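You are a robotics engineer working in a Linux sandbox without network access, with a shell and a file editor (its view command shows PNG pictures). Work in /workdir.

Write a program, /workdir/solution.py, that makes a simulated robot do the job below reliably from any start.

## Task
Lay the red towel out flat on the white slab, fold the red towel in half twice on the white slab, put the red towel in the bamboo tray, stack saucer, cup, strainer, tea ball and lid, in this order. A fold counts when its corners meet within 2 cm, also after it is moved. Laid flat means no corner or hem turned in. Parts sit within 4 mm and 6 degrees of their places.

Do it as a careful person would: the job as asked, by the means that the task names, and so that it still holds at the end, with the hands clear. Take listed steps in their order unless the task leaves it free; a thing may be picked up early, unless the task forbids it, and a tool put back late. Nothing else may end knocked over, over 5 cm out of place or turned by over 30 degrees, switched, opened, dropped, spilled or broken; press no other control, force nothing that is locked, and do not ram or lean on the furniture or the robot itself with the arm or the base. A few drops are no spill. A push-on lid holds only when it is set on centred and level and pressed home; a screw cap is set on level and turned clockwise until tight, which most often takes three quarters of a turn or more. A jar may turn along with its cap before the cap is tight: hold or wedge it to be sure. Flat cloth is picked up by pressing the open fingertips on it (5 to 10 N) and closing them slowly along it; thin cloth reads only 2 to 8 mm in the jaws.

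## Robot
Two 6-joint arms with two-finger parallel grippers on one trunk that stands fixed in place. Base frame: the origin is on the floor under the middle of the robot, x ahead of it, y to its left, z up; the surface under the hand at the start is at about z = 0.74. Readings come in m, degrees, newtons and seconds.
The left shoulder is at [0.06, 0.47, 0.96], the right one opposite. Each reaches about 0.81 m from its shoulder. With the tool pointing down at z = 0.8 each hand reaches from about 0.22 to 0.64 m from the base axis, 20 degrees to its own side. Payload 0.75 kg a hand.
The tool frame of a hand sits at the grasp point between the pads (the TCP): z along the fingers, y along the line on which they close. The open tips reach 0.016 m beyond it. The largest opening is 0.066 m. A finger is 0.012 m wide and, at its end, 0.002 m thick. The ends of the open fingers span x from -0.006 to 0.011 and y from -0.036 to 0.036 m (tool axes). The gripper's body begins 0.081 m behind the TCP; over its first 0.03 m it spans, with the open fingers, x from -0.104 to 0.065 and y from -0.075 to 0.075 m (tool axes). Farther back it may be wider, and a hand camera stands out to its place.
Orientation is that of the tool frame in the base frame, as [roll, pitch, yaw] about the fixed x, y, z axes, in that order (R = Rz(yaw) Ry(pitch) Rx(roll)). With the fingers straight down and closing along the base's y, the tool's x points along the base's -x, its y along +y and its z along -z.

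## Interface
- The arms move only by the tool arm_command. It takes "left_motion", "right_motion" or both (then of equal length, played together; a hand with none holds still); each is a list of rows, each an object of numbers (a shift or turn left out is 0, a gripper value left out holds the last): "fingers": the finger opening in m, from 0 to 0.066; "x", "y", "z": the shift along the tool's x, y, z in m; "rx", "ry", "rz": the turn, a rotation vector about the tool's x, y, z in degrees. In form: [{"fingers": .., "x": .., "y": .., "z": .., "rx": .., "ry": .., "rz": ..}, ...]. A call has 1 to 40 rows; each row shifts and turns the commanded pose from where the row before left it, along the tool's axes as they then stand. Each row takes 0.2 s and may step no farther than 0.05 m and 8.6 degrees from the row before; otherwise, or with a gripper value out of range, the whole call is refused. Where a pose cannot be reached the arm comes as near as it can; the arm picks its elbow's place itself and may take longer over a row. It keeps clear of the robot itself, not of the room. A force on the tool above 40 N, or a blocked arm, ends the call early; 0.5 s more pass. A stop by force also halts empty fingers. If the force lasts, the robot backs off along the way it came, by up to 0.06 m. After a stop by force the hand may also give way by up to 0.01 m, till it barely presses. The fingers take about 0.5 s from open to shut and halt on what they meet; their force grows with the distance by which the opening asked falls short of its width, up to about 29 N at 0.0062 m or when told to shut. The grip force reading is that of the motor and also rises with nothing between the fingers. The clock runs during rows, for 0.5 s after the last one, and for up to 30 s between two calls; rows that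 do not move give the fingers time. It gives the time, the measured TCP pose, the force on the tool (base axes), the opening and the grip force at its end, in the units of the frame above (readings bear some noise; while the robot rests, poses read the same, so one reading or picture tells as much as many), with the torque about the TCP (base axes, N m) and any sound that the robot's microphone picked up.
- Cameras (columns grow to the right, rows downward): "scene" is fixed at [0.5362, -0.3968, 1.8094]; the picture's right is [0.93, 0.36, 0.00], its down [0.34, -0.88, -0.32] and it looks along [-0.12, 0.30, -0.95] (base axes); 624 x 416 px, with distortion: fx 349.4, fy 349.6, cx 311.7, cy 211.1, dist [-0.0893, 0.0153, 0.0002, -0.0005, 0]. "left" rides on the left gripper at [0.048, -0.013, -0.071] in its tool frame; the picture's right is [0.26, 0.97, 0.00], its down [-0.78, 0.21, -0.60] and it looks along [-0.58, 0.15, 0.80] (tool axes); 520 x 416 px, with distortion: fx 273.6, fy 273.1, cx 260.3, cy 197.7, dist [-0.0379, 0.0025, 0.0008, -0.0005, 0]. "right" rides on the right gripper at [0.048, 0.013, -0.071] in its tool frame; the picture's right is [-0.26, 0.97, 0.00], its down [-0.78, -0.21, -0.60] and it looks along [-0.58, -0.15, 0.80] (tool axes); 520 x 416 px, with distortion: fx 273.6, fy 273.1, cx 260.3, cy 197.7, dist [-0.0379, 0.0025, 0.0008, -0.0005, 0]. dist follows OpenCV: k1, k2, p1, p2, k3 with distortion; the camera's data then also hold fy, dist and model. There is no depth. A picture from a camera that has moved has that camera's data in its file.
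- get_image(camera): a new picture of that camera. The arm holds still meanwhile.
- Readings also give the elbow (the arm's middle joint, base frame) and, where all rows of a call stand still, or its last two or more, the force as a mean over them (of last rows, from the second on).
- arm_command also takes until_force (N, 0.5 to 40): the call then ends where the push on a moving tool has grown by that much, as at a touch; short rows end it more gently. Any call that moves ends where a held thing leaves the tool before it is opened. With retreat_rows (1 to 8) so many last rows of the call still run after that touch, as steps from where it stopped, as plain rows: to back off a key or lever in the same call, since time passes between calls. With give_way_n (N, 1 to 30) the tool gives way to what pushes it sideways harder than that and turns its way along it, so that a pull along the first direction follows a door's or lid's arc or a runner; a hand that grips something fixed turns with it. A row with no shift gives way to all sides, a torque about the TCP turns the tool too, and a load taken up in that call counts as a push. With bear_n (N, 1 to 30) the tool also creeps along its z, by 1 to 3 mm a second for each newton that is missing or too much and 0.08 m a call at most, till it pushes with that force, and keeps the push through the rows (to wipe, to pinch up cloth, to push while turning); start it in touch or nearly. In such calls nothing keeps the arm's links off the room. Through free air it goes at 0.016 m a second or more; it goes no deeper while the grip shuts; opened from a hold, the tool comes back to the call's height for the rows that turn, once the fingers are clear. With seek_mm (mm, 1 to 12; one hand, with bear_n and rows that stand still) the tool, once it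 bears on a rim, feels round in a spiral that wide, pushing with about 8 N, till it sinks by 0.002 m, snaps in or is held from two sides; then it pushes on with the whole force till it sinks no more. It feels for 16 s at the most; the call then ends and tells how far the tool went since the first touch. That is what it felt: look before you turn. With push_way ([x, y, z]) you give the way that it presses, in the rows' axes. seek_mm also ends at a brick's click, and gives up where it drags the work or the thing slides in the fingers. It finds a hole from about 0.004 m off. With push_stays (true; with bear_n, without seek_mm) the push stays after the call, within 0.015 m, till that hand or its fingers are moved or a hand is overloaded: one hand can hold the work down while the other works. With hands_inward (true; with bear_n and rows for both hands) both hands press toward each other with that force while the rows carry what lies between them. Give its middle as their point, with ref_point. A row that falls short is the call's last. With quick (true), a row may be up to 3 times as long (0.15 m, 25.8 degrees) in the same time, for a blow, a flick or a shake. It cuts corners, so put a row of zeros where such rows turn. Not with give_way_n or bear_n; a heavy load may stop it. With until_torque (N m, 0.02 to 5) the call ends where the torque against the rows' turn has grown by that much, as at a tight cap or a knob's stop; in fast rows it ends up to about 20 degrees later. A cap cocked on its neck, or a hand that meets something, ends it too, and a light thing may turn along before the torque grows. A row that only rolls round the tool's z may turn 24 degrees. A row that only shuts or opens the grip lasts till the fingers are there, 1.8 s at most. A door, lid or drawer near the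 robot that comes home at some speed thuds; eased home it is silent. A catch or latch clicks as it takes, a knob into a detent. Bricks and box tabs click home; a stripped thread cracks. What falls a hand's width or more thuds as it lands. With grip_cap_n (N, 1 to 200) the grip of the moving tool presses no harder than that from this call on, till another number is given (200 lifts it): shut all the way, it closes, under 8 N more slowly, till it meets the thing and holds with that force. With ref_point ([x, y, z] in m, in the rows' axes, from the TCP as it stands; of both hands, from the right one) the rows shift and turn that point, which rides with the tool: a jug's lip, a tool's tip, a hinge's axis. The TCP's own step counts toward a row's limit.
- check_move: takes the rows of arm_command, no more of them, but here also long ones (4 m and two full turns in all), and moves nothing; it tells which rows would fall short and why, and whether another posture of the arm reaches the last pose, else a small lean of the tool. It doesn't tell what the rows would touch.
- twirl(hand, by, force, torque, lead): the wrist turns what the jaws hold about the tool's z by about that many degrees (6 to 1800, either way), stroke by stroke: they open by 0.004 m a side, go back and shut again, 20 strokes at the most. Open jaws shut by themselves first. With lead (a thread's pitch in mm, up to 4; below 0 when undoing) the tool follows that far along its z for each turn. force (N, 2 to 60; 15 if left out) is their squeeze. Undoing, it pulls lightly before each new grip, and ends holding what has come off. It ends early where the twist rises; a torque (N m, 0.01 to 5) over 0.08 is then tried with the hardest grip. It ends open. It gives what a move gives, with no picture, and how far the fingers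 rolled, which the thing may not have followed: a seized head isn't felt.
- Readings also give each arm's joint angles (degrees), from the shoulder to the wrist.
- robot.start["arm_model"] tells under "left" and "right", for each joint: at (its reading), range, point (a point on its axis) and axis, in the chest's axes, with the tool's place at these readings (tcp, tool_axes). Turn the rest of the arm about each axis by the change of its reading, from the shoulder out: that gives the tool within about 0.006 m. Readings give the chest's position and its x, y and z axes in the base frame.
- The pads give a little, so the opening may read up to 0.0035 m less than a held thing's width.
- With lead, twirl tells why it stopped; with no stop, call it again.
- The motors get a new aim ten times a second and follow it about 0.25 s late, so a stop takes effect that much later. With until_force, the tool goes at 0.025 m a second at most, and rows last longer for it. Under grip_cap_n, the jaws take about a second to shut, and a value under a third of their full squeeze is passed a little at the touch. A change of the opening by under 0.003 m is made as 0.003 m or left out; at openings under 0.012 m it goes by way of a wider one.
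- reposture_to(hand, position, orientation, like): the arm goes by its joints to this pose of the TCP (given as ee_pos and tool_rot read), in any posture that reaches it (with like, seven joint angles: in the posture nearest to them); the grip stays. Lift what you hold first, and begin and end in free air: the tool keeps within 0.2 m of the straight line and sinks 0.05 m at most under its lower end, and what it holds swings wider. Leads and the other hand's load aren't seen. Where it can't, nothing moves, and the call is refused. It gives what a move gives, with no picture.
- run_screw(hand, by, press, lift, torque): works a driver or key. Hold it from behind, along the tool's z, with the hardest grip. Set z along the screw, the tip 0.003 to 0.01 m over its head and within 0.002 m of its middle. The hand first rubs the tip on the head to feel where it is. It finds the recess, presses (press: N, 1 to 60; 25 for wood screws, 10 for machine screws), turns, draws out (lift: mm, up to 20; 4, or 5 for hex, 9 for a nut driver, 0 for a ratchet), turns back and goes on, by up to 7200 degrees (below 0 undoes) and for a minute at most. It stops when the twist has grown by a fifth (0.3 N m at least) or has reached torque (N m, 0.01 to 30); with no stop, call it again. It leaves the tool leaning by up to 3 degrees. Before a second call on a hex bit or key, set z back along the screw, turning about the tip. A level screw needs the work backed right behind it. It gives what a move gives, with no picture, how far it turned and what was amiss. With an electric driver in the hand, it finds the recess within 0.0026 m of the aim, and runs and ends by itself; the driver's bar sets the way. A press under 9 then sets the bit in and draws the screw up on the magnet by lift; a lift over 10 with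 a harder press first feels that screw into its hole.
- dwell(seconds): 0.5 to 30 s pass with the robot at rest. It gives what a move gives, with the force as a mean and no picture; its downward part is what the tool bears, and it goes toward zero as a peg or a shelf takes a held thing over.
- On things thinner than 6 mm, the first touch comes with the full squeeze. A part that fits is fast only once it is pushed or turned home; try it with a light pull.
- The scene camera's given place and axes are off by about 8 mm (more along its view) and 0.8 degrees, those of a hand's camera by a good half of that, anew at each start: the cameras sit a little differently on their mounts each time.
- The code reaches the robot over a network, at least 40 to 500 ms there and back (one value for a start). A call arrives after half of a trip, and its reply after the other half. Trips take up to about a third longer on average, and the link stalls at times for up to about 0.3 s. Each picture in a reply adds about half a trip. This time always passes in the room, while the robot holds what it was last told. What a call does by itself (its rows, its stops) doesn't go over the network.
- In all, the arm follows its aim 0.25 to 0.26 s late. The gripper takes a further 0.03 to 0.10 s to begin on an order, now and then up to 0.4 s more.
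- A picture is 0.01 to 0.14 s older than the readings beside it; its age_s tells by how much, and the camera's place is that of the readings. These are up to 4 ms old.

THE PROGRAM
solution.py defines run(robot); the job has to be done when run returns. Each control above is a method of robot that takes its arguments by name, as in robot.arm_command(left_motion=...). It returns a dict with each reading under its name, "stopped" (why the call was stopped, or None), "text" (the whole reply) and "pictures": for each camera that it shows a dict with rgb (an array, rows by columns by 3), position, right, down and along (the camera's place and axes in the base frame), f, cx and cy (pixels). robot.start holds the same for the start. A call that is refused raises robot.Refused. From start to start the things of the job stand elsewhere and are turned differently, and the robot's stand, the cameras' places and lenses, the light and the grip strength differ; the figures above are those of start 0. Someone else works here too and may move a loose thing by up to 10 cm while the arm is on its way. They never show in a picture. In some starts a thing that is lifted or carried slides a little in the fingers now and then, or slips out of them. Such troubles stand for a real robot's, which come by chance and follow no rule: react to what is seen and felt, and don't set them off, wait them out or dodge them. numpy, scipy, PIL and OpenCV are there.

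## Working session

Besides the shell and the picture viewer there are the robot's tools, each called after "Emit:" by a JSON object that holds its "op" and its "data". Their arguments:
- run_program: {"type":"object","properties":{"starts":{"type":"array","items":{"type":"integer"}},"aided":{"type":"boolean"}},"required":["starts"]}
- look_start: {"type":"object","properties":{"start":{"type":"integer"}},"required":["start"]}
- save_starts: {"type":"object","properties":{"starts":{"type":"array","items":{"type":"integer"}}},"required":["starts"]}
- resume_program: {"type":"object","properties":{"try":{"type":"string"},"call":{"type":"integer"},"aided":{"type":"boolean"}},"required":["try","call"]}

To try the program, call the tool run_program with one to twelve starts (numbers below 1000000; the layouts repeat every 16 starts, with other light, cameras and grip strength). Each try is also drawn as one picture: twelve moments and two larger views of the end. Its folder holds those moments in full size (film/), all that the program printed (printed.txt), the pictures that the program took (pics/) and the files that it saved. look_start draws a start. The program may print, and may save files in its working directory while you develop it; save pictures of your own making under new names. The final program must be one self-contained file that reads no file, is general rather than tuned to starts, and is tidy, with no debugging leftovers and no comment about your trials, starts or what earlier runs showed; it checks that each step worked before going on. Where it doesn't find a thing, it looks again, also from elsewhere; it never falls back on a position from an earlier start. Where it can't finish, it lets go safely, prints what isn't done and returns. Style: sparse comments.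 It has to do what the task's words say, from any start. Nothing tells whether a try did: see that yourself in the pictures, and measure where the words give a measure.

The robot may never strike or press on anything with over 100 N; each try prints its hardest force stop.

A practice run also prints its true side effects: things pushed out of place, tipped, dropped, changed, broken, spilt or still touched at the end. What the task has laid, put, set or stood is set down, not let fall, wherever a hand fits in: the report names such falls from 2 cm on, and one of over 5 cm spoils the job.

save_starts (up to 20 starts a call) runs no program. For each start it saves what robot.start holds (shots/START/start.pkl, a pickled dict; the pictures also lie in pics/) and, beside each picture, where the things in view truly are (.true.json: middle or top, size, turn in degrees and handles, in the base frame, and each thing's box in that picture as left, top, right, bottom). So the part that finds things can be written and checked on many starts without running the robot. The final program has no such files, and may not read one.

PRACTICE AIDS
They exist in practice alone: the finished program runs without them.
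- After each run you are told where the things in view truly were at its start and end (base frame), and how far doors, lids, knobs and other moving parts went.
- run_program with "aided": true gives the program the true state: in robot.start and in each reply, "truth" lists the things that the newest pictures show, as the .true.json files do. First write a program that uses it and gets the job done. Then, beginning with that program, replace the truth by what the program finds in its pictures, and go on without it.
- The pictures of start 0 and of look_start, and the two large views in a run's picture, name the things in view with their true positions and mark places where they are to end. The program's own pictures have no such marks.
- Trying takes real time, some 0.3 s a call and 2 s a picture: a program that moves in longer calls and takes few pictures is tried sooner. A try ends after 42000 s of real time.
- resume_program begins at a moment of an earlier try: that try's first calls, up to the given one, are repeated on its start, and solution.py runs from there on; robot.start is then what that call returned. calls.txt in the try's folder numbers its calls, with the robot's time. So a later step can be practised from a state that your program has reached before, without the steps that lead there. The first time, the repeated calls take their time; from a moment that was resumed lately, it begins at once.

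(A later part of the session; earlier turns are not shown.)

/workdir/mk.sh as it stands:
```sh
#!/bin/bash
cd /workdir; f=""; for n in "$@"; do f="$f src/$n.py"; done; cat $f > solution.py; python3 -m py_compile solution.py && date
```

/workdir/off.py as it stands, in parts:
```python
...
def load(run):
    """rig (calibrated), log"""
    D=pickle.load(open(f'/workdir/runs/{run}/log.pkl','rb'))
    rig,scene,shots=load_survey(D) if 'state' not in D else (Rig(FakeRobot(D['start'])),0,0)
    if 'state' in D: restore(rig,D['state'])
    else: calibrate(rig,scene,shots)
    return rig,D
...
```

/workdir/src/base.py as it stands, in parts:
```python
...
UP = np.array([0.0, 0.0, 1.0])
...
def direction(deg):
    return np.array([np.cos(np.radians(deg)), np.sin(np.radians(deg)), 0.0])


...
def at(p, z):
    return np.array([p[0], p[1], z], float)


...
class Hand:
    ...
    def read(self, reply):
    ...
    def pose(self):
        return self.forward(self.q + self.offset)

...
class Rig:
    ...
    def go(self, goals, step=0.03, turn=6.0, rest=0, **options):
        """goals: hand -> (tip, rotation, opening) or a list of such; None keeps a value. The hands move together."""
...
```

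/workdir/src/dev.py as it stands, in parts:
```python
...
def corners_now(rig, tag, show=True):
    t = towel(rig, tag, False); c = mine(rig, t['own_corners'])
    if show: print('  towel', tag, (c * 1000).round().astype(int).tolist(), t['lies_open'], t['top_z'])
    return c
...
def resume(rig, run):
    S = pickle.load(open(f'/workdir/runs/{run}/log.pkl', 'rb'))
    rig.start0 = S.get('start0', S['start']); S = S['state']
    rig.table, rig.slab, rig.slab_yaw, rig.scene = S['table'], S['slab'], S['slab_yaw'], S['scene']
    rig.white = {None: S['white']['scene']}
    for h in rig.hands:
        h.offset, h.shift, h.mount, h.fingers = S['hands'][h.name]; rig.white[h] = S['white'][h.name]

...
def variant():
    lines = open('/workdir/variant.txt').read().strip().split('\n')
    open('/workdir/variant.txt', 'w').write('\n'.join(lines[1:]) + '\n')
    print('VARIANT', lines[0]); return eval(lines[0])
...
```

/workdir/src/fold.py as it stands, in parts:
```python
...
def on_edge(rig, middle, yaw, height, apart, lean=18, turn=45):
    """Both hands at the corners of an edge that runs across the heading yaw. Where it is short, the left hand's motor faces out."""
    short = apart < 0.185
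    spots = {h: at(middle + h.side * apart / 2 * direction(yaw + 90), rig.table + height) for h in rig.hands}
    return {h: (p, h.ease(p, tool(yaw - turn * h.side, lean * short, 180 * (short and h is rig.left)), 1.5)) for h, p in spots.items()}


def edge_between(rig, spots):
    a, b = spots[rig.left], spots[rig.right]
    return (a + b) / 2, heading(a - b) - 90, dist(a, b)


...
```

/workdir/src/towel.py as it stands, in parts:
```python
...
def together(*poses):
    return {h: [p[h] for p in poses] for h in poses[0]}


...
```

View /workdir/v/m.png

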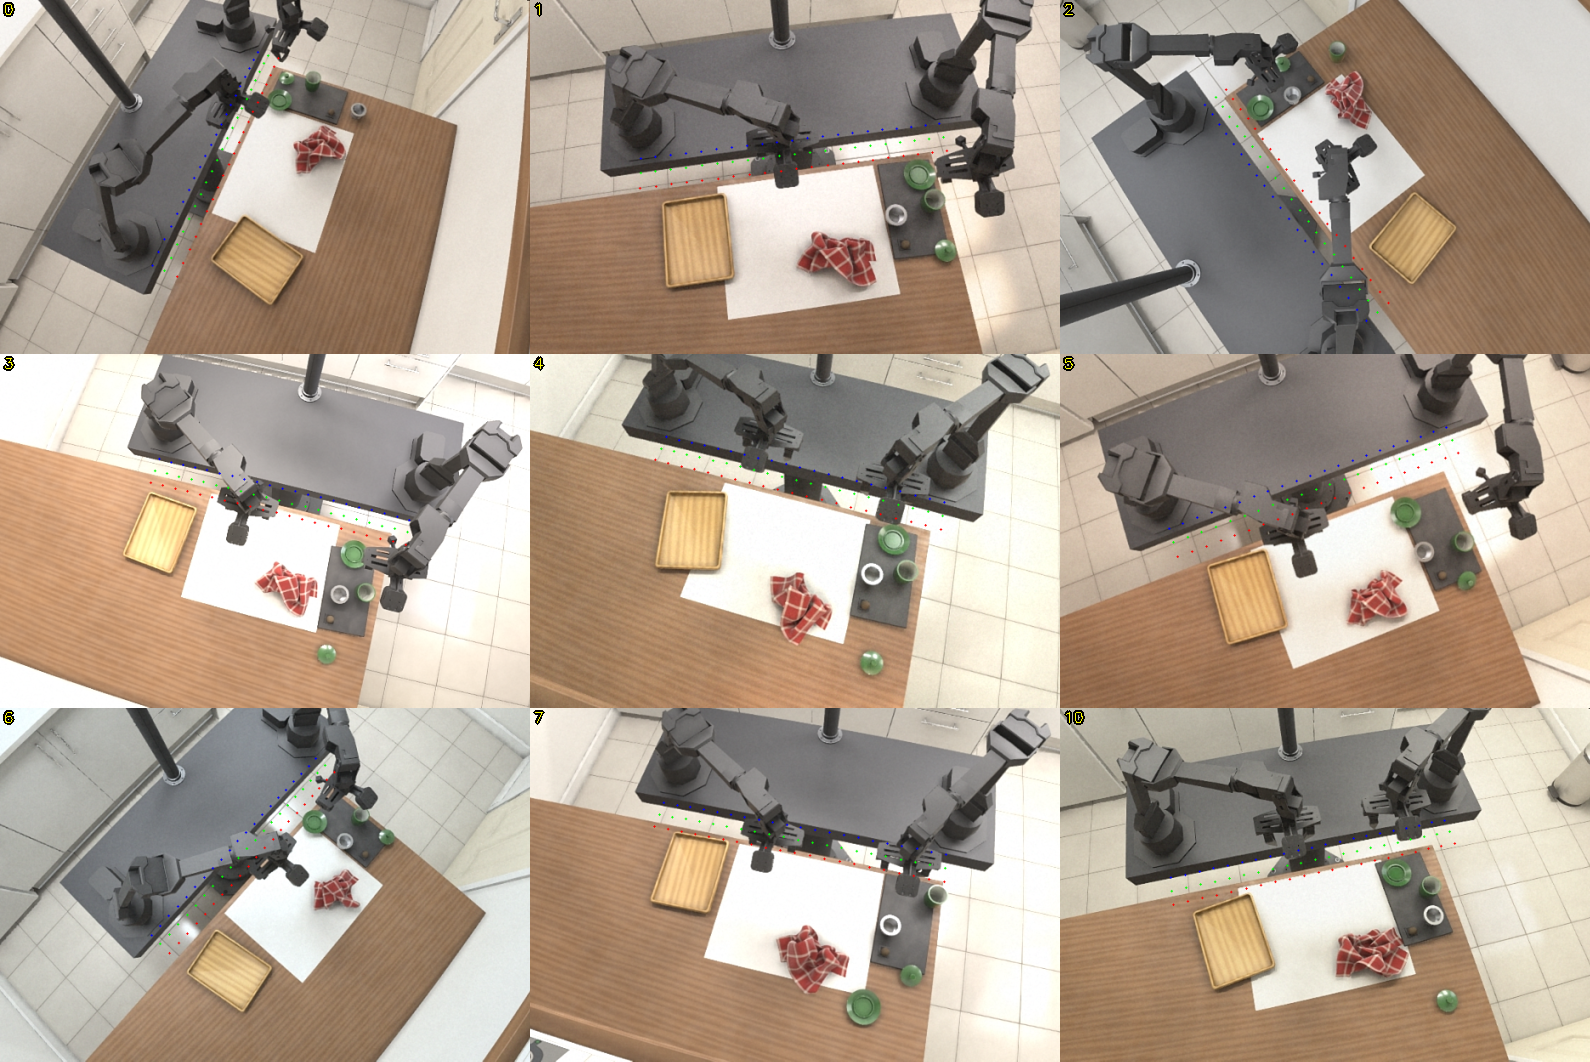

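View /workdir/runs/049_start9/film.png

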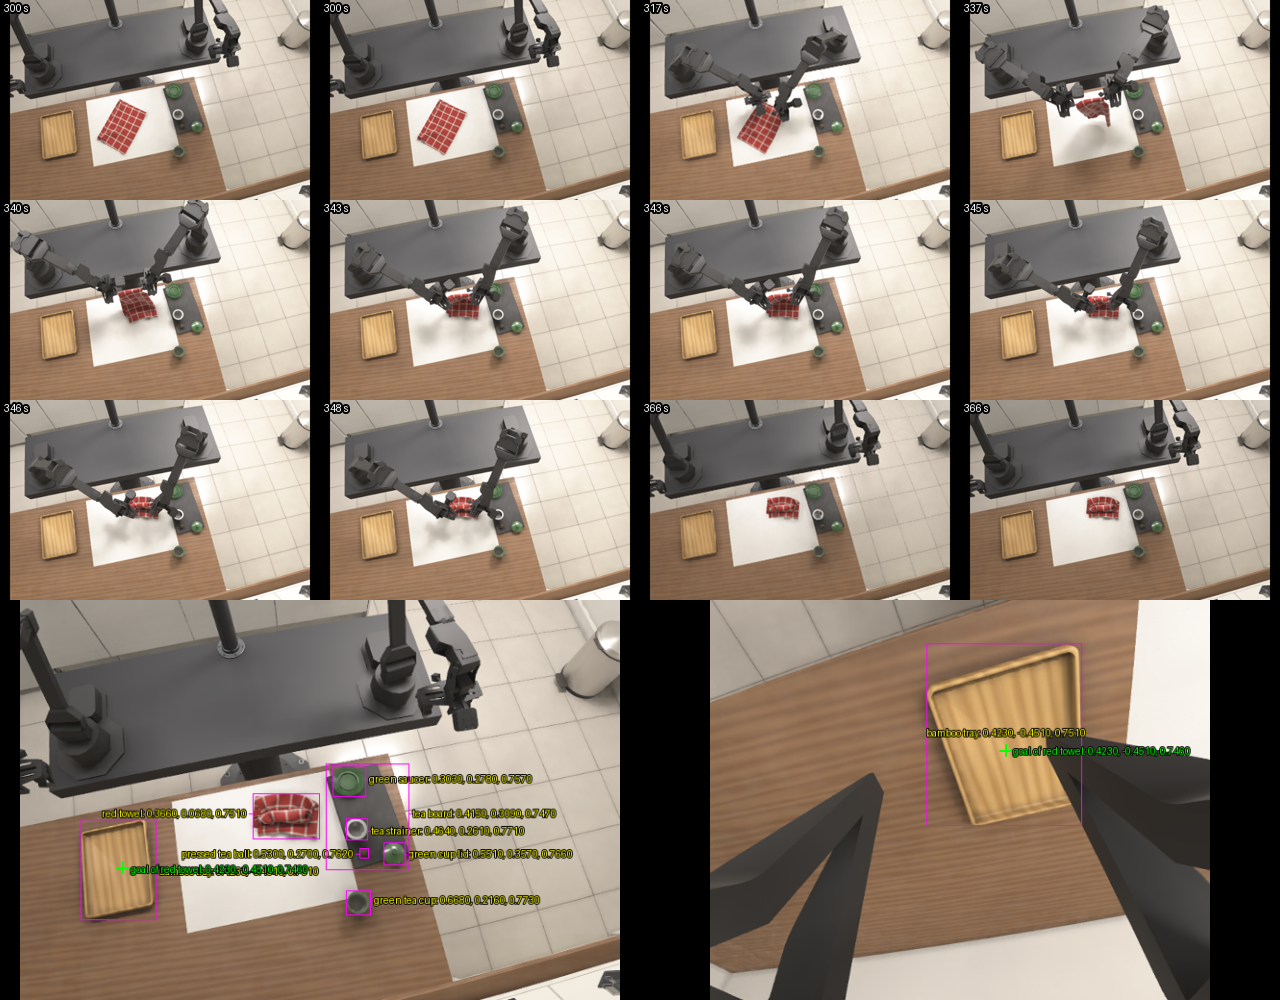

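```bash
cd /workdir && tail -34 runs/048_start9/calls.txt | tr '\n' ';' ; python3 - <<'EOF'
import pickle
D=pickle.load(open('/workdir/runs/048_start9/log.pkl','rb'))
print([(d['tag'],d['clock']) for d in D['pics']][:10])
EOF
cat > src/e26.py <<'EOF'

def job(rig):
    L, R = rig.hands
    resume(rig, '048_start9'); z = rig.table; V = variant()
    m0, yaw, apart = edge_between(rig, {h: h.tip for h in rig.hands}); apart += 0.006
    way = direction(yaw); m0 = at(m0, z)
    def E(s, h): return on_edge(rig, m0 + s * way, yaw, h, apart)
    def tell(tag):
        c = corners_now(rig, tag, False); m = (L.tip + R.tip) / 2
        print('  %-8s hands s %.0f h %.0f  tail s,t,h' % (tag, (m - m0) @ way * 1000, (m[2] - z) * 1000), [((k - m0) @ np.array([way, direction(yaw + 90), UP]).T * 1000).round().astype(int).tolist() for k in c[2:]])
        return c[2:, 2].min() - z, m[2] - z
    for mode in V:
        print(mode)
        rig.go(E(-0.02, 0.3), step=0.02, rest=2, free=False)
        if 'shake' in mode:
            for _ in range(2):
                rows = {h: [dict(zip('xyz', map(float, h.pose[1].T @ (d * UP)))) for d in (0.12, -0.12, 0, 0.12, -0.12, 0)] for h in rig.hands}
                rig.last = rig.robot.arm_command(left_motion=rows[L], right_motion=rows[R], quick=True)
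                for h in rig.hands: h.read(rig.last)
        low, high = tell('hang'); H = high - low
        if 'slow' in mode:
            for s, h in ((-0.02, H - 0.002), (0.02, H - 0.008), (0.06, H - 0.02), (0.1, H - 0.045), (0.14, H - 0.08)):
                rig.go(E(s, h), step=0.012, free=False); tell('land')
        if 'swing' in mode:
            rig.go(E(-0.06, H + 0.03), step=0.02, rest=3, free=False)
            a, b = E(-0.06, H + 0.03), E(0.12, H - 0.07)
            rows = {h: [dict(zip('xyz', map(float, h.pose[1].T @ ((b[h][0] - a[h][0]) * k)))) for k in (0.65, 0.35, 0)] for h in rig.hands}
            rig.last = rig.robot.arm_command(left_motion=rows[L], right_motion=rows[R], quick=True)
            for h in rig.hands: h.read(rig.last); h.order = h.aim = h.slack = h.q
            tell('swung')
        rig.go(together(E(0.06, H - 0.03), E(0.0, H + 0.02)), step=0.02, free=False)
EOF
echo "['slow','shake slow','swing']" > variant.txt; ./mk.sh base cam calib cloth dev towel tray fold e26
```

```text
183 299.9 s get_image;184 300.0 s get_image;185 304.1 s arm_command;186 304.2 s get_image;187 304.3 s get_image;188 309.2 s arm_command;189 310.6 s arm_command;190 311.6 s arm_command;191 312.6 s arm_command;192 313.8 s arm_command;193 318.3 s arm_command;194 319.9 s arm_command;195 319.9 s get_image;196 320.1 s get_image;197 322.9 s arm_command;198 323.0 s get_image;199 323.1 s get_image;200 323.2 s get_image;201 326.5 s arm_command;202 326.5 s get_image;203 331.4 s arm_command;204 331.5 s get_image;205 332.9 s arm_command;206 333.0 s get_image;207 333.1 s get_image;208 334.4 s arm_command;209 334.5 s get_image;210 334.6 s get_image;211 335.8 s arm_command;212 335.9 s get_image;213 336.0 s get_image;214 337.3 s arm_command;215 337.4 s get_image;216 337.5 s get_image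;[('', 299.9), ('corner', 304.1), ('corner', 304.1), ('shut', 319.9), ('shut', 319.9), ('lifted', 322.9), ('lifted', 322.9), ('lifted', 322.9), ('hang', 326.5), ('over', 331.4)]
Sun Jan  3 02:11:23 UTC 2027
```

```bash
cd /workdir && cat variant.txt && wc -l src/*.py && cat src/e26.py
```

```text
['slow','shake slow','swing']
  271 src/base.py
  118 src/calib.py
  111 src/cam.py
   89 src/cloth.py
   83 src/dev.py
   28 src/e1.py
   28 src/e10.py
   29 src/e11.py
   33 src/e12.py
   15 src/e13.py
   29 src/e14.py
   27 src/e15.py
   30 src/e16.py
   32 src/e17.py
   23 src/e18.py
   20 src/e19.py
   53 src/e2.py
   17 src/e20.py
   15 src/e21.py
   38 src/e22.py
   29 src/e23.py
   23 src/e24.py
   11 src/e25.py
   31 src/e26.py
   17 src/e3.py
   18 src/e4.py
   44 src/e5.py
   53 src/e6.py
   22 src/e7.py
   35 src/e8.py
    8 src/e9.py
  173 src/fold.py
  193 src/towel.py
   20 src/tray.py
   73 src/x.py
 1839 total

def job(rig):
    L, R = rig.hands
    resume(rig, '048_start9'); z = rig.table; V = variant()
    m0, yaw, apart = edge_between(rig, {h: h.tip for h in rig.hands}); apart += 0.006
    way = direction(yaw); m0 = at(m0, z)
    def E(s, h): return on_edge(rig, m0 + s * way, yaw, h, apart)
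    def tell(tag):
        c = corners_now(rig, tag, False); m = (L.tip + R.tip) / 2
        print('  %-8s hands s %.0f h %.0f  tail s,t,h' % (tag, (m - m0) @ way * 1000, (m[2] - z) * 1000), [((k - m0) @ np.array([way, direction(yaw + 90), UP]).T * 1000).round().astype(int).tolist() for k in c[2:]])
        return c[2:, 2].min() - z, m[2] - z
    for mode in V:
        print(mode)
        rig.go(E(-0.02, 0.3), step=0.02, rest=2, free=False)
        if 'shake' in mode:
            for _ in range(2):
                rows = {h: [dict(zip('xyz', map(float, h.pose[1].T @ (d * UP)))) for d in (0.12, -0.12, 0, 0.12, -0.12, 0)] for h in rig.hands}
                rig.last = rig.robot.arm_command(left_motion=rows[L], right_motion=rows[R], quick=True)
                for h in rig.hands: h.read(rig.last)
        low, high = tell('hang'); H = high - low
        if 'slow' in mode:
            for s, h in ((-0.02, H - 0.002), (0.02, H - 0.008), (0.06, H - 0.02), (0.1, H - 0.045), (0.14, H - 0.08)):
                rig.go(E(s, h), step=0.012, free=False); tell('land')
        if 'swing' in mode:
            rig.go(E(-0.06, H + 0.03), step=0.02, rest=3, free=False)
            a, b = E(-0.06, H + 0.03), E(0.12, H - 0.07)
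            rows = {h: [dict(zip('xyz', map(float, h.pose[1].T @ ((b[h][0] - a[h][0]) * k)))) for k in (0.65, 0.35, 0)] for h in rig.hands}
            rig.last = rig.robot.arm_command(left_motion=rows[L], right_motion=rows[R], quick=True)
            for h in rig.hands: h.read(rig.last); h.order = h.aim = h.slack = h.q
            tell('swung')
        rig.go(together(E(0.06, H - 0.03), E(0.0, H + 0.02)), step=0.02, free=False)
```

```bash
cd /workdir && cat src/base.py src/fold.py
```

```text
import numpy as np
import cv2
from scipy import ndimage, optimize
from scipy.spatial.transform import Rotation as Rot

TIP = np.array([0.003, 0.0, 0.016])     # middle of the fingertips, tool axes
UPPER, FORE, WRIST = np.array([0.0595, 0.0, 0.3]), 0.3, 0.2
LOW = np.radians([-170, -100, 24, -170, 16, -172])
HIGH = np.radians([170, 68, 174, 170, 123, 172])
BAND = np.radians([0.12, 0.7, 0.4, 0.25, 0.22, 0.15])      # how far friction holds a joint behind its order
STIFF = np.array([45.0, 160, 140, 12, 35, 12])              # N m a radian
BODY_BALLS = [(x, y, -0.089, 0.017) for x in (-0.014, 0.014) for y in (-0.06, -0.03, 0, 0.03, 0.06)] + \
             [(-0.085, 0, -0.115, 0.031), (-0.045, 0, -0.125, 0.02), (0, 0, -0.125, 0.032), (0, 0, -0.16, 0.032)]
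FINGER_BALLS = [(0.003, 0.001, 0.011, 0.006), (0.002, 0.005, -0.004, 0.011), (0.001, 0.008, -0.027, 0.018), (0, 0.008, -0.055, 0.027)]
OPEN = 0.066
SLAB = (0.4, 0.5)
UP = np.array([0.0, 0.0, 1.0])


class Trouble(Exception):
    pass


# ---------------------------------------------------------------- geometry

def unit(v):
    v = np.asarray(v, float)
    return v / max(np.linalg.norm(v), 1e-9)


def dist(a, b):
    return float(np.linalg.norm(np.asarray(a)[:2] - np.asarray(b)[:2]))


def heading(v):
    return np.degrees(np.arctan2(v[1], v[0]))


def direction(deg):
    return np.array([np.cos(np.radians(deg)), np.sin(np.radians(deg)), 0.0])


def wrap(angle, period=360.0):
    return (angle + period / 2) % period - period / 2


def at(p, z):
    return np.array([p[0], p[1], z], float)


def about_y(a):
    c, s = np.cos(a), np.sin(a)
    return np.array([[c, 0, s], [0, 1, 0], [-s, 0, c]])


def about_z(a):
    c, s = np.cos(a), np.sin(a)
    return np.array([[c, -s, 0], [s, c, 0], [0, 0, 1]])


def turned(vector):
    return cv2.Rodrigues(np.array(vector, float))[0]


def turn_between(Ra, Rb):
    return Rot.from_matrix(Ra.T @ Rb).as_rotvec()


def tool(yaw, tilt=0.0, spin=0.0):
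    """Fingers down, leaning by tilt toward the heading yaw and closing across it, then spun about their own axis."""
    return about_z(np.radians(yaw)) @ about_y(np.radians(180 - tilt)) @ about_z(np.radians(spin))


# ---------------------------------------------------------------- arms

class Hand:
    """Poses are those of the fingertips' middle; joint vectors are in radians, without the offsets the motors don't see."""

    def __init__(self, name, start):
        self.name, self.side = name, 1.0 if name == 'left' else -1.0
        self.shoulder = np.array(start['chest position'], float) + start['arm_model'][name]['point'][1]
        self.offset, self.shift = np.zeros(6), np.zeros(3)
        self.mount = None
        self.read(start)
        self.order = self.aim = self.slack = self.q

    def links(self, q):
        upper = about_z(q[0]) @ about_y(q[1])
        fore = upper @ about_y(q[2])
        R = fore @ about_z(q[3]) @ about_y(q[4]) @ about_z(q[5])
        elbow = self.shoulder + self.shift + upper @ UPPER
        wrist = elbow + FORE * fore[:, 2]
        return elbow, wrist, wrist + WRIST * R[:, 2], R

    def forward(self, q):
        _, _, tcp, R = self.links(q)
        return tcp + R @ TIP, R

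    def inverse(self, tip, R, near):
        w = tip - R @ TIP - WRIST * R[:, 2] - self.shoulder - self.shift
        upper, crook = np.linalg.norm(UPPER), np.arctan2(UPPER[0], UPPER[2])
        bend = np.arccos(np.clip((w @ w - upper ** 2 - FORE ** 2) / (2 * upper * FORE), -1, 1))
        rise = np.arctan2(np.hypot(w[0], w[1]), w[2]) - np.arctan2(FORE * np.sin(bend), upper + FORE * np.cos(bend))
        arm = [np.arctan2(w[1], w[0]), rise - crook, bend + crook]
        M = (about_z(arm[0]) @ about_y(arm[1] + arm[2])).T @ R
        a, b, c = np.arctan2(M[1, 2], M[0, 2]), np.arccos(np.clip(M[2, 2], -1, 1)), np.arctan2(M[2, 1], -M[2, 0])
        return near + wrap(np.array(arm + [a, b, c]) - near, 2 * np.pi)

    def read(self, reply):
        n, s = self.name, -self.side
        j = reply[n + '_joint angles']
        R = Rot.from_euler('xyz', reply[n + '_tool_rot'], degrees=True).as_matrix()
        rough = np.radians([s * j[0], j[1], j[3], s * j[4], j[5], s * j[6]])
        fine = self.inverse(reply[n + '_ee_pos'] + self.shift + R @ TIP, R, rough)
        self.q = fine if np.abs(fine - rough).max() < 0.01 else rough
        self.gap, self.force = reply[n + '_finger_gap'], np.array(reply[n + '_ft_force'], float)

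    def order_for(self, aim):
        """The order that brings the joints to aim: friction holds each a dead band behind its order, at slack."""
        change = aim - self.slack
        moves = np.abs(change) > 0.15 * BAND
        self.slack = np.where(moves, self.slack + change, self.slack)
        self.order = np.where(moves, self.slack + np.sign(change) * BAND, self.order)
        self.aim = aim
        return self.order

    def row(self, a, b):
        (_, _, p, R), (_, _, p2, R2) = self.links(a), self.links(b)
        return [*map(float, R.T @ (p2 - p)), *map(float, np.degrees(turn_between(R, R2)))]

    def pushing(self, force):
        """The aim at which the soft joints push with this force where the fingertips are held up."""
        tip = self.forward(self.aim)[0]
        return self.aim + np.array([(self.forward(self.aim + 1e-4 * e)[0] - tip) @ force for e in np.eye(6)]) / 1e-4 / STIFF

    @property
    def pose(self):
        return self.forward(self.q + self.offset)

    @property
    def tip(self):
        return self.pose[0]

    @property
    def goal(self):
        return self.forward(self.aim + self.offset)

    def bearing(self, p):
        return heading(np.asarray(p)[:2] - self.shoulder[:2])

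    def reaches(self, tip, R, spare=0.0):
        q = self.inverse(np.asarray(tip, float), R, np.array([0, 0, 1, 0, 1.0, 0]))
        return bool(np.all(q > LOW + np.radians(spare)) and np.all(q < HIGH - np.radians(spare)))

    def tilt_for(self, tip, yaw, wish=0.0):
        """The tilt nearest to wish with which tip is reached with ease, or None."""
        tilts = sorted(np.arange(-45.0, 80.0), key=lambda t: abs(t - wish))
        return next((t for t in tilts if self.reaches(tip, tool(yaw, t), 4)), None)

    def lean(self, tip, yaw=None, wish=0.0):
        yaw = self.bearing(tip) if yaw is None else yaw
        tilt = self.tilt_for(tip, yaw, wish)
        if tilt is None:
            raise Trouble(f'the {self.name} hand does not reach {np.round(tip, 2)}')
        return tool(yaw, tilt)

    def ease(self, tip, R, spare=4.0):
        """R, leant toward or away from the shoulder by as little as the reach needs."""
        axis = np.cross(direction(self.bearing(tip)), UP)
        for tilt in sorted(np.radians(np.arange(-60.0, 80.0, 2)), key=abs):
            if self.reaches(tip, turned(tilt * axis) @ R, spare):
                return turned(tilt * axis) @ R
        raise Trouble(f'the {self.name} hand does not reach {np.round(tip, 2)}')

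    def balls(self, tip, R, gap=OPEN):
        """Centres and radii of balls that fill the hand and the forearm."""
        fingers = [(x, s * (gap / 2 + y), z, r) for s in (-1, 1) for x, y, z, r in FINGER_BALLS]
        own = np.array(BODY_BALLS + fingers + [(0.05, -0.013 * self.side, -0.073, 0.017)])
        elbow, wrist, tcp, _ = self.links(self.inverse(np.asarray(tip, float), R, np.array([0, 0, 1, 0, 1.0, 0])))
        return np.r_[tcp + own[:, :3] @ R.T, np.linspace(wrist, elbow, 7)], np.r_[own[:, 3], [0.035] * 7]


def space(a, b):
    """Least distance between two sets of balls."""
    return float((np.linalg.norm(a[0][:, None] - b[0], axis=2) - a[1][:, None] - b[1]).min())


class Rig:
    def __init__(self, robot):
        self.robot = robot
        self.left, self.right = Hand('left', robot.start), Hand('right', robot.start)
        self.hands = (self.left, self.right)
        self.last = robot.start
        self.table = 0.74
        self.scene = None
        self.white = {}

    def send(self, tracks, free=True, **options):
        """tracks: hand -> [(joints, opening)], one a row. True if all rows were played."""
        rows = {h: [] for h in tracks}
        for steps in zip(*tracks.values()):
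            before = {h: h.order for h in tracks}
            moves = {h: h.order_for(aim) - before[h] for h, (aim, _) in zip(tracks, steps)}
            sizes = [np.linalg.norm(np.reshape(h.row(before[h], h.order), (2, 3)), axis=1) for h in tracks]
            n = int(np.max(sizes / np.array([0.045, 7.8]))) + 1
            for h, (_, opening) in zip(tracks, steps):
                for k in range(n):
                    row = dict(zip(('x', 'y', 'z', 'rx', 'ry', 'rz'), h.row(before[h] + moves[h] * k / n, before[h] + moves[h] * (k + 1) / n)))
                    rows[h].append(row if opening is None else dict(row, fingers=float(np.clip(opening, 0, OPEN))))
        played = True
        for k in range(0, len(rows[h]), 40):
            if played:
                self.last = self.robot.arm_command(**{h.name + '_motion': r[k:k + 40] for h, r in rows.items()}, **options)
                played = not (self.last['stopped'] or 'short by' in self.last['text'])
        for h in self.hands:
            h.read(self.last)
        for h in tracks:
            if not played:
                h.order = h.aim = h.slack = h.q
            elif free:
                h.order, h.slack = h.order + h.q - h.slack, h.q
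        return played

    def go(self, goals, step=0.03, turn=6.0, rest=0, **options):
        """goals: hand -> (tip, rotation, opening) or a list of such; None keeps a value. The hands move together."""
        goals = {h: g if isinstance(g, list) else [g] for h, g in goals.items()}
        tracks = {h: [] for h in goals}
        now = {h: h.goal for h in goals}
        for k in range(len(next(iter(goals.values())))):
            legs, n = {}, 1
            for h, g in goals.items():
                tip, R, opening = (tuple(g[k]) + (None, None))[:3]
                tip, R = now[h][0] if tip is None else np.asarray(tip, float), now[h][1] if R is None else R
                legs[h] = (*now[h], tip, turn_between(now[h][1], R), opening)
                n = max(n, np.linalg.norm(tip - now[h][0]) / step, np.degrees(np.linalg.norm(legs[h][3])) / turn)
                now[h] = (tip, R)
            n = int(np.ceil(n - 1e-6))
            for h, (a, Ra, b, w, opening) in legs.items():
                for i in range(1, n + 1):
                    near, tip = (tracks[h][-1][0] if tracks[h] else h.aim) + h.offset, a + (b - a) * i / n
                    q = h.inverse(tip, h.ease(tip, Ra @ turned(w * i / n), 0), near)
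                    tracks[h].append((q - h.offset, opening))
        return self.send({h: t + [t[-1]] * rest for h, t in tracks.items()}, **options)

    def settle(self, hands, within=0.0015, tries=3):
        """Repeats the last aim, till the fingertips are there."""
        for _ in range(tries):
            off = [h for h in hands if np.linalg.norm(h.tip - h.goal[0]) > within]
            if off:
                self.send({h: [(h.aim, None)] * 2 for h in off})

    def picture(self, camera):
        self.seen = self.robot.get_image(camera=camera)
        return self.seen['pictures'][camera]

    def look(self, hand=None):
        return self.place(View(self.picture(hand.name if hand else 'scene'), hand))

    def place(self, view):
        hand = view.hand
        if self.scene is None:
            return view
        view.white = self.white[hand]
        view.clear = np.ones(view.rgb.shape[:2], np.uint8)
        if hand:
            _, _, tcp, R = hand.links(hand.q + hand.offset)
            view.p, view.R = tcp + R @ hand.mount[0], R @ hand.mount[1]
            view.clear[hand.fingers] = 0
        else:
            view.p, view.R = self.scene
        return view


# ---------------------------------------------------------------- folding

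INSET = BITE * 0.707


def on_edge(rig, middle, yaw, height, apart, lean=18, turn=45):
    """Both hands at the corners of an edge that runs across the heading yaw. Where it is short, the left hand's motor faces out."""
    short = apart < 0.185
    spots = {h: at(middle + h.side * apart / 2 * direction(yaw + 90), rig.table + height) for h in rig.hands}
    return {h: (p, h.ease(p, tool(yaw - turn * h.side, lean * short, 180 * (short and h is rig.left)), 1.5)) for h, p in spots.items()}


def edge_between(rig, spots):
    a, b = spots[rig.left], spots[rig.right]
    return (a + b) / 2, heading(a - b) - 90, dist(a, b)


def outer_corner(rig, h, guess, yaw, tag='corner', eye=None):
    """Where the outermost lines of all layers meet at this hand's corner of an edge, and whether all of it is in view."""
    top = Top(rig.look(eye or h, tag), at(guess, rig.table + 0.002), 0.1, 0.0008)
    axes = np.array([direction(yaw), direction(yaw - 90 * h.side)])
    spots = np.argwhere(top.cloth)
    local = (top.places(spots[:, ::-1]) - guess) @ axes.T
    corner = np.zeros(2)
    for _ in range(3):
        near = np.all(local < corner + 0.04, 1)
        if near.sum() < 100:
            return None, False
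        corner = np.percentile(local[near], 0.3, axis=0)
    point = at(guess + corner @ axes, rig.table)
    seen = top.view.within(top.view.pixels(point), 4)
    print('   ', tag, h.name, (point * 1000).round()[:2], seen)
    return point, seen


def see_edge(rig, guess, tag='corner'):
    middle, yaw, width = edge_between(rig, guess)
    spots = {h: at(middle + 0.015 * direction(yaw) + h.side * max(width / 2, 0.088) * direction(yaw + 90), rig.table + 0.09) for h in rig.hands}
    rig.go({h: (p, h.ease(p, tool(yaw)), OPEN) for h, p in spots.items()}, rest=1)
    return {h: outer_corner(rig, h, guess[h], yaw, tag)[0] for h in rig.hands}


def take_edge(rig, guess, bite=BITE):
    """Grips the two corners of an edge through all layers. Gives its middle, heading and width."""
    corners = see_edge(rig, guess)
    if any(c is None for c in corners.values()):
        return None
    middle, yaw, width = edge_between(rig, corners)
    inset = 0.707 * bite
    poses = on_edge(rig, middle + inset * direction(yaw), yaw, 0.0, width - 2 * inset, 0)
    audit(rig, [poses], 0.066)
    aside = {h: p + 0.09 * UP + 0.04 * h.side * direction(yaw + 90) for h, (p, R) in poses.items()}
    rig.go({h: [(p,), (p, h.ease(p, poses[h][1], 1))] for h, p in aside.items()}, turn=7)
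    if not pinch(rig, poses):
        return None
    return middle, yaw, width


def square_corner(top, guess, inward):
    """The tightest right angle round the cloth near guess: its point, and the heading of its middle line."""
    spots = top.places(np.argwhere(top.cloth)[:, ::-1]) - guess
    best = (0, None, None)
    for yaw in inward + np.arange(-30, 31, 3):
        axes = np.array([direction(yaw - 45), direction(yaw + 45)])
        local, corner = spots @ axes.T, np.zeros(2)
        for _ in range(3):
            near = np.all(local < corner + 0.04, 1)
            if near.sum() >= 100:
                corner = np.percentile(local[near], 0.3, axis=0)
        if near.sum() > max(best[0], 100):
            best = (near.sum(), guess + corner @ axes, yaw)
    return best[1:]


def hoist(rig, edge, middle, yaw, height, turn=45):
    """Lifts the held edge till the cloth hangs free, takes it to middle and draws it taut. Gives the hands' distance."""
    start, first, width = edge
    apart = width - 2 * INSET + 0.01
    rig.go(on_edge(rig, start + 0.025 * direction(first), first, 0.06, apart), step=0.006, free=False)
    corners_now(rig, 'lifted')
    for h in rig.hands: rig.look(h, 'lifted')
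    w0 = dist(rig.left.tip, rig.right.tip)
    apart = w0 + 0.008
    start = start + 0.05 * direction(first)
    path = [on_edge(rig, start, first, 0.5 * height, apart)]
    path += [on_edge(rig, start + s * (middle - start), first + s * (yaw - first), height, apart, turn=45 + s * (turn - 45)) for s in np.linspace(0, 1, 4)]
    rig.go(audit(rig, path), step=0.025, free=False)
    print('  taut', width - 2 * INSET, w0, dist(rig.left.tip, rig.right.tip), rig.left.gap, rig.right.gap)
    return apart


def fold_over(rig, edge, tail, yaw, length):
    """Lays the hanging end down at tail, and the held edge on top of it."""
    way, drop = direction(yaw), length - INSET
    apart = hoist(rig, edge, tail - 0.1 * drop * way, yaw, drop + 0.04)
    corners_now(rig, 'hang')
    path = [(-0.19, 1.0), (0.03, 0.92), (0.3, 0.77), (0.58, 0.51), (0.37, 0.43), (0.22, 0.33)]
    rig.go(audit(rig, [on_edge(rig, tail + s * drop * way, yaw, h * drop, apart) for s, h in path]), step=0.02, free=False)
    corners_now(rig, 'over')
    for ahead in (0.04, 0.02, 0.0, -0.02):
        rig.go(on_edge(rig, tail + ahead * way, yaw, 0.05, apart), step=0.015, rest=1, free=False)
        corners = {h: outer_corner(rig, h, tail + h.side * edge[2] / 2 * direction(yaw + 90), yaw, 'over', rig.right if apart < 0.185 else h) for h in rig.hands}
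        if all(seen for _, seen in corners.values()):
            break
    else:
        raise Trouble('no tail')
    tail, yaw, width = edge_between(rig, {h: c[0] for h, c in corners.items()})
    way = direction(yaw)
    rig.go(audit(rig, [on_edge(rig, tail + s * way, yaw, h, w) for s, h, w in [(0.01, 0.03, apart), (0.004, 0.018, apart), (0.006, 0.011, apart - 0.006)]]), step=0.01, free=False)
    corners_now(rig, 'down'); state(rig, 'down')
    rig.go({h: [(None, None, 0.012), (None, None, 0.024), (h.goal[0] + 0.06 * UP,)] for h in rig.hands}, step=0.015, free=False)
    return tail, yaw, width


def fold_forward(rig, edge, tail, yaw, length, V):
    """Lays the hanging half down with its end at tail, and carries the held edge over to it."""
    way, drop = direction(yaw), length - INSET
    apart = hoist(rig, edge, tail - 0.16 * drop * way, yaw, drop + 0.02, 90)
    corners_now(rig, 'hang')
    path = [(-0.2, 0.9), (-0.4, 0.68), (-0.58, 0.5)]
    rig.go(audit(rig, [on_edge(rig, tail + s * drop * way, yaw, h * drop, apart, turn=90) for s, h in path]), step=0.02, free=False)
    corners_now(rig, 'over')
    for h in rig.hands: rig.look(h, 'over')
    for k, path in enumerate([[(-0.45, 0.47, 100), (-0.28, 0.36, 120)], [(-0.14, 0.22, 135)], [(-0.05, 0.1, 135)]]):
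        c = corners_now(rig, 'x', False); c = c[np.argsort(c[:, 2])[:2]].mean(0)
        tail = at(c + (apart / 2 + V['in']) * direction(yaw + 90), rig.table)
        rig.go(audit(rig, [on_edge(rig, tail + s * drop * way, yaw, h * drop, apart, turn=t) for s, h, t in path]), step=0.015, free=False)
        corners_now(rig, 'over'); rig.look(rig.right, 'over')
    c = corners_now(rig, 'x', False); c = c[np.argsort(c[:, 2])[:2]].mean(0)
    tail = at(c + (apart / 2 + V['in']) * direction(yaw + 90), rig.table)
    rig.go(audit(rig, [on_edge(rig, tail - V['in'] * way, yaw, 0.012, apart, turn=135)]), step=0.01, free=False)
    corners_now(rig, 'down'); state(rig, 'down')
    rig.go({h: [(None, None, 0.012), (None, None, 0.024), (h.goal[0] + 0.06 * UP,)] for h in rig.hands}, step=0.015, free=False)
    return tail, yaw, edge[2]


def press(rig, spots):
    """Presses the shut fingertips on each hand's spots in turn."""
    path = []
    for poses in spots:
        path += [{h: (p + z * UP, R, 0.0) for h, (p, R) in poses.items()} for z in (0.035, 0.015, -0.003, -0.003, 0.035)]
    rig.go(together(*path), step=0.012, free=False)


def box_of(top):
    """Corners of the least rectangle round the cloth, counter-clockwise."""
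    points = top.places(np.argwhere(top.cloth)[:, ::-1])[:, :2].astype(np.float32)
    box = np.array([at(p, top.origin[2]) for p in cv2.boxPoints(cv2.minAreaRect(points))])
    return box if np.cross(box[1] - box[0], box[2] - box[1])[2] > 0 else box[::-1]


def edge_facing(rig, box, yaw):
    """The two corners of the edge from which the cloth lies most nearly toward yaw."""
    k = min(range(4), key=lambda k: abs(wrap(heading(box[k - 1] - box[k]) - 90 - yaw)))
    return {rig.left: box[k - 1], rig.right: box[k]}


def ends(rig, middle, yaw, width):
    return {h: middle + h.side * width / 2 * direction(yaw + 90) for h in rig.hands}


def lay_in(rig, edge, centre, yaw, length):
    """Lays the packet into the tray, drawing its held edge toward the robot."""
    way, drop = direction(yaw), length - INSET
    end = centre - (length / 2 - INSET) * way
    apart = hoist(rig, edge, end + drop * way, yaw, drop + 0.06)
    corners_now(rig, 'hang')
    path = [(1.0, 1.0), (0.8, 0.85), (0.45, 0.5), (0.12, 0.15), (0.0, 0.0)]
    rig.go(audit(rig, [on_edge(rig, end + s * drop * way, yaw, 0.014 + h * drop, apart - 0.008 * (h == 0)) for s, h in path]), step=0.015, free=False)
    spreadof(rig, 'down')
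    rig.go({h: [(None, None, 0.012), (None, None, 0.024), (None, None, 0.036), (h.goal[0] + 0.06 * UP,)] for h in rig.hands}, step=0.015, free=False)
```

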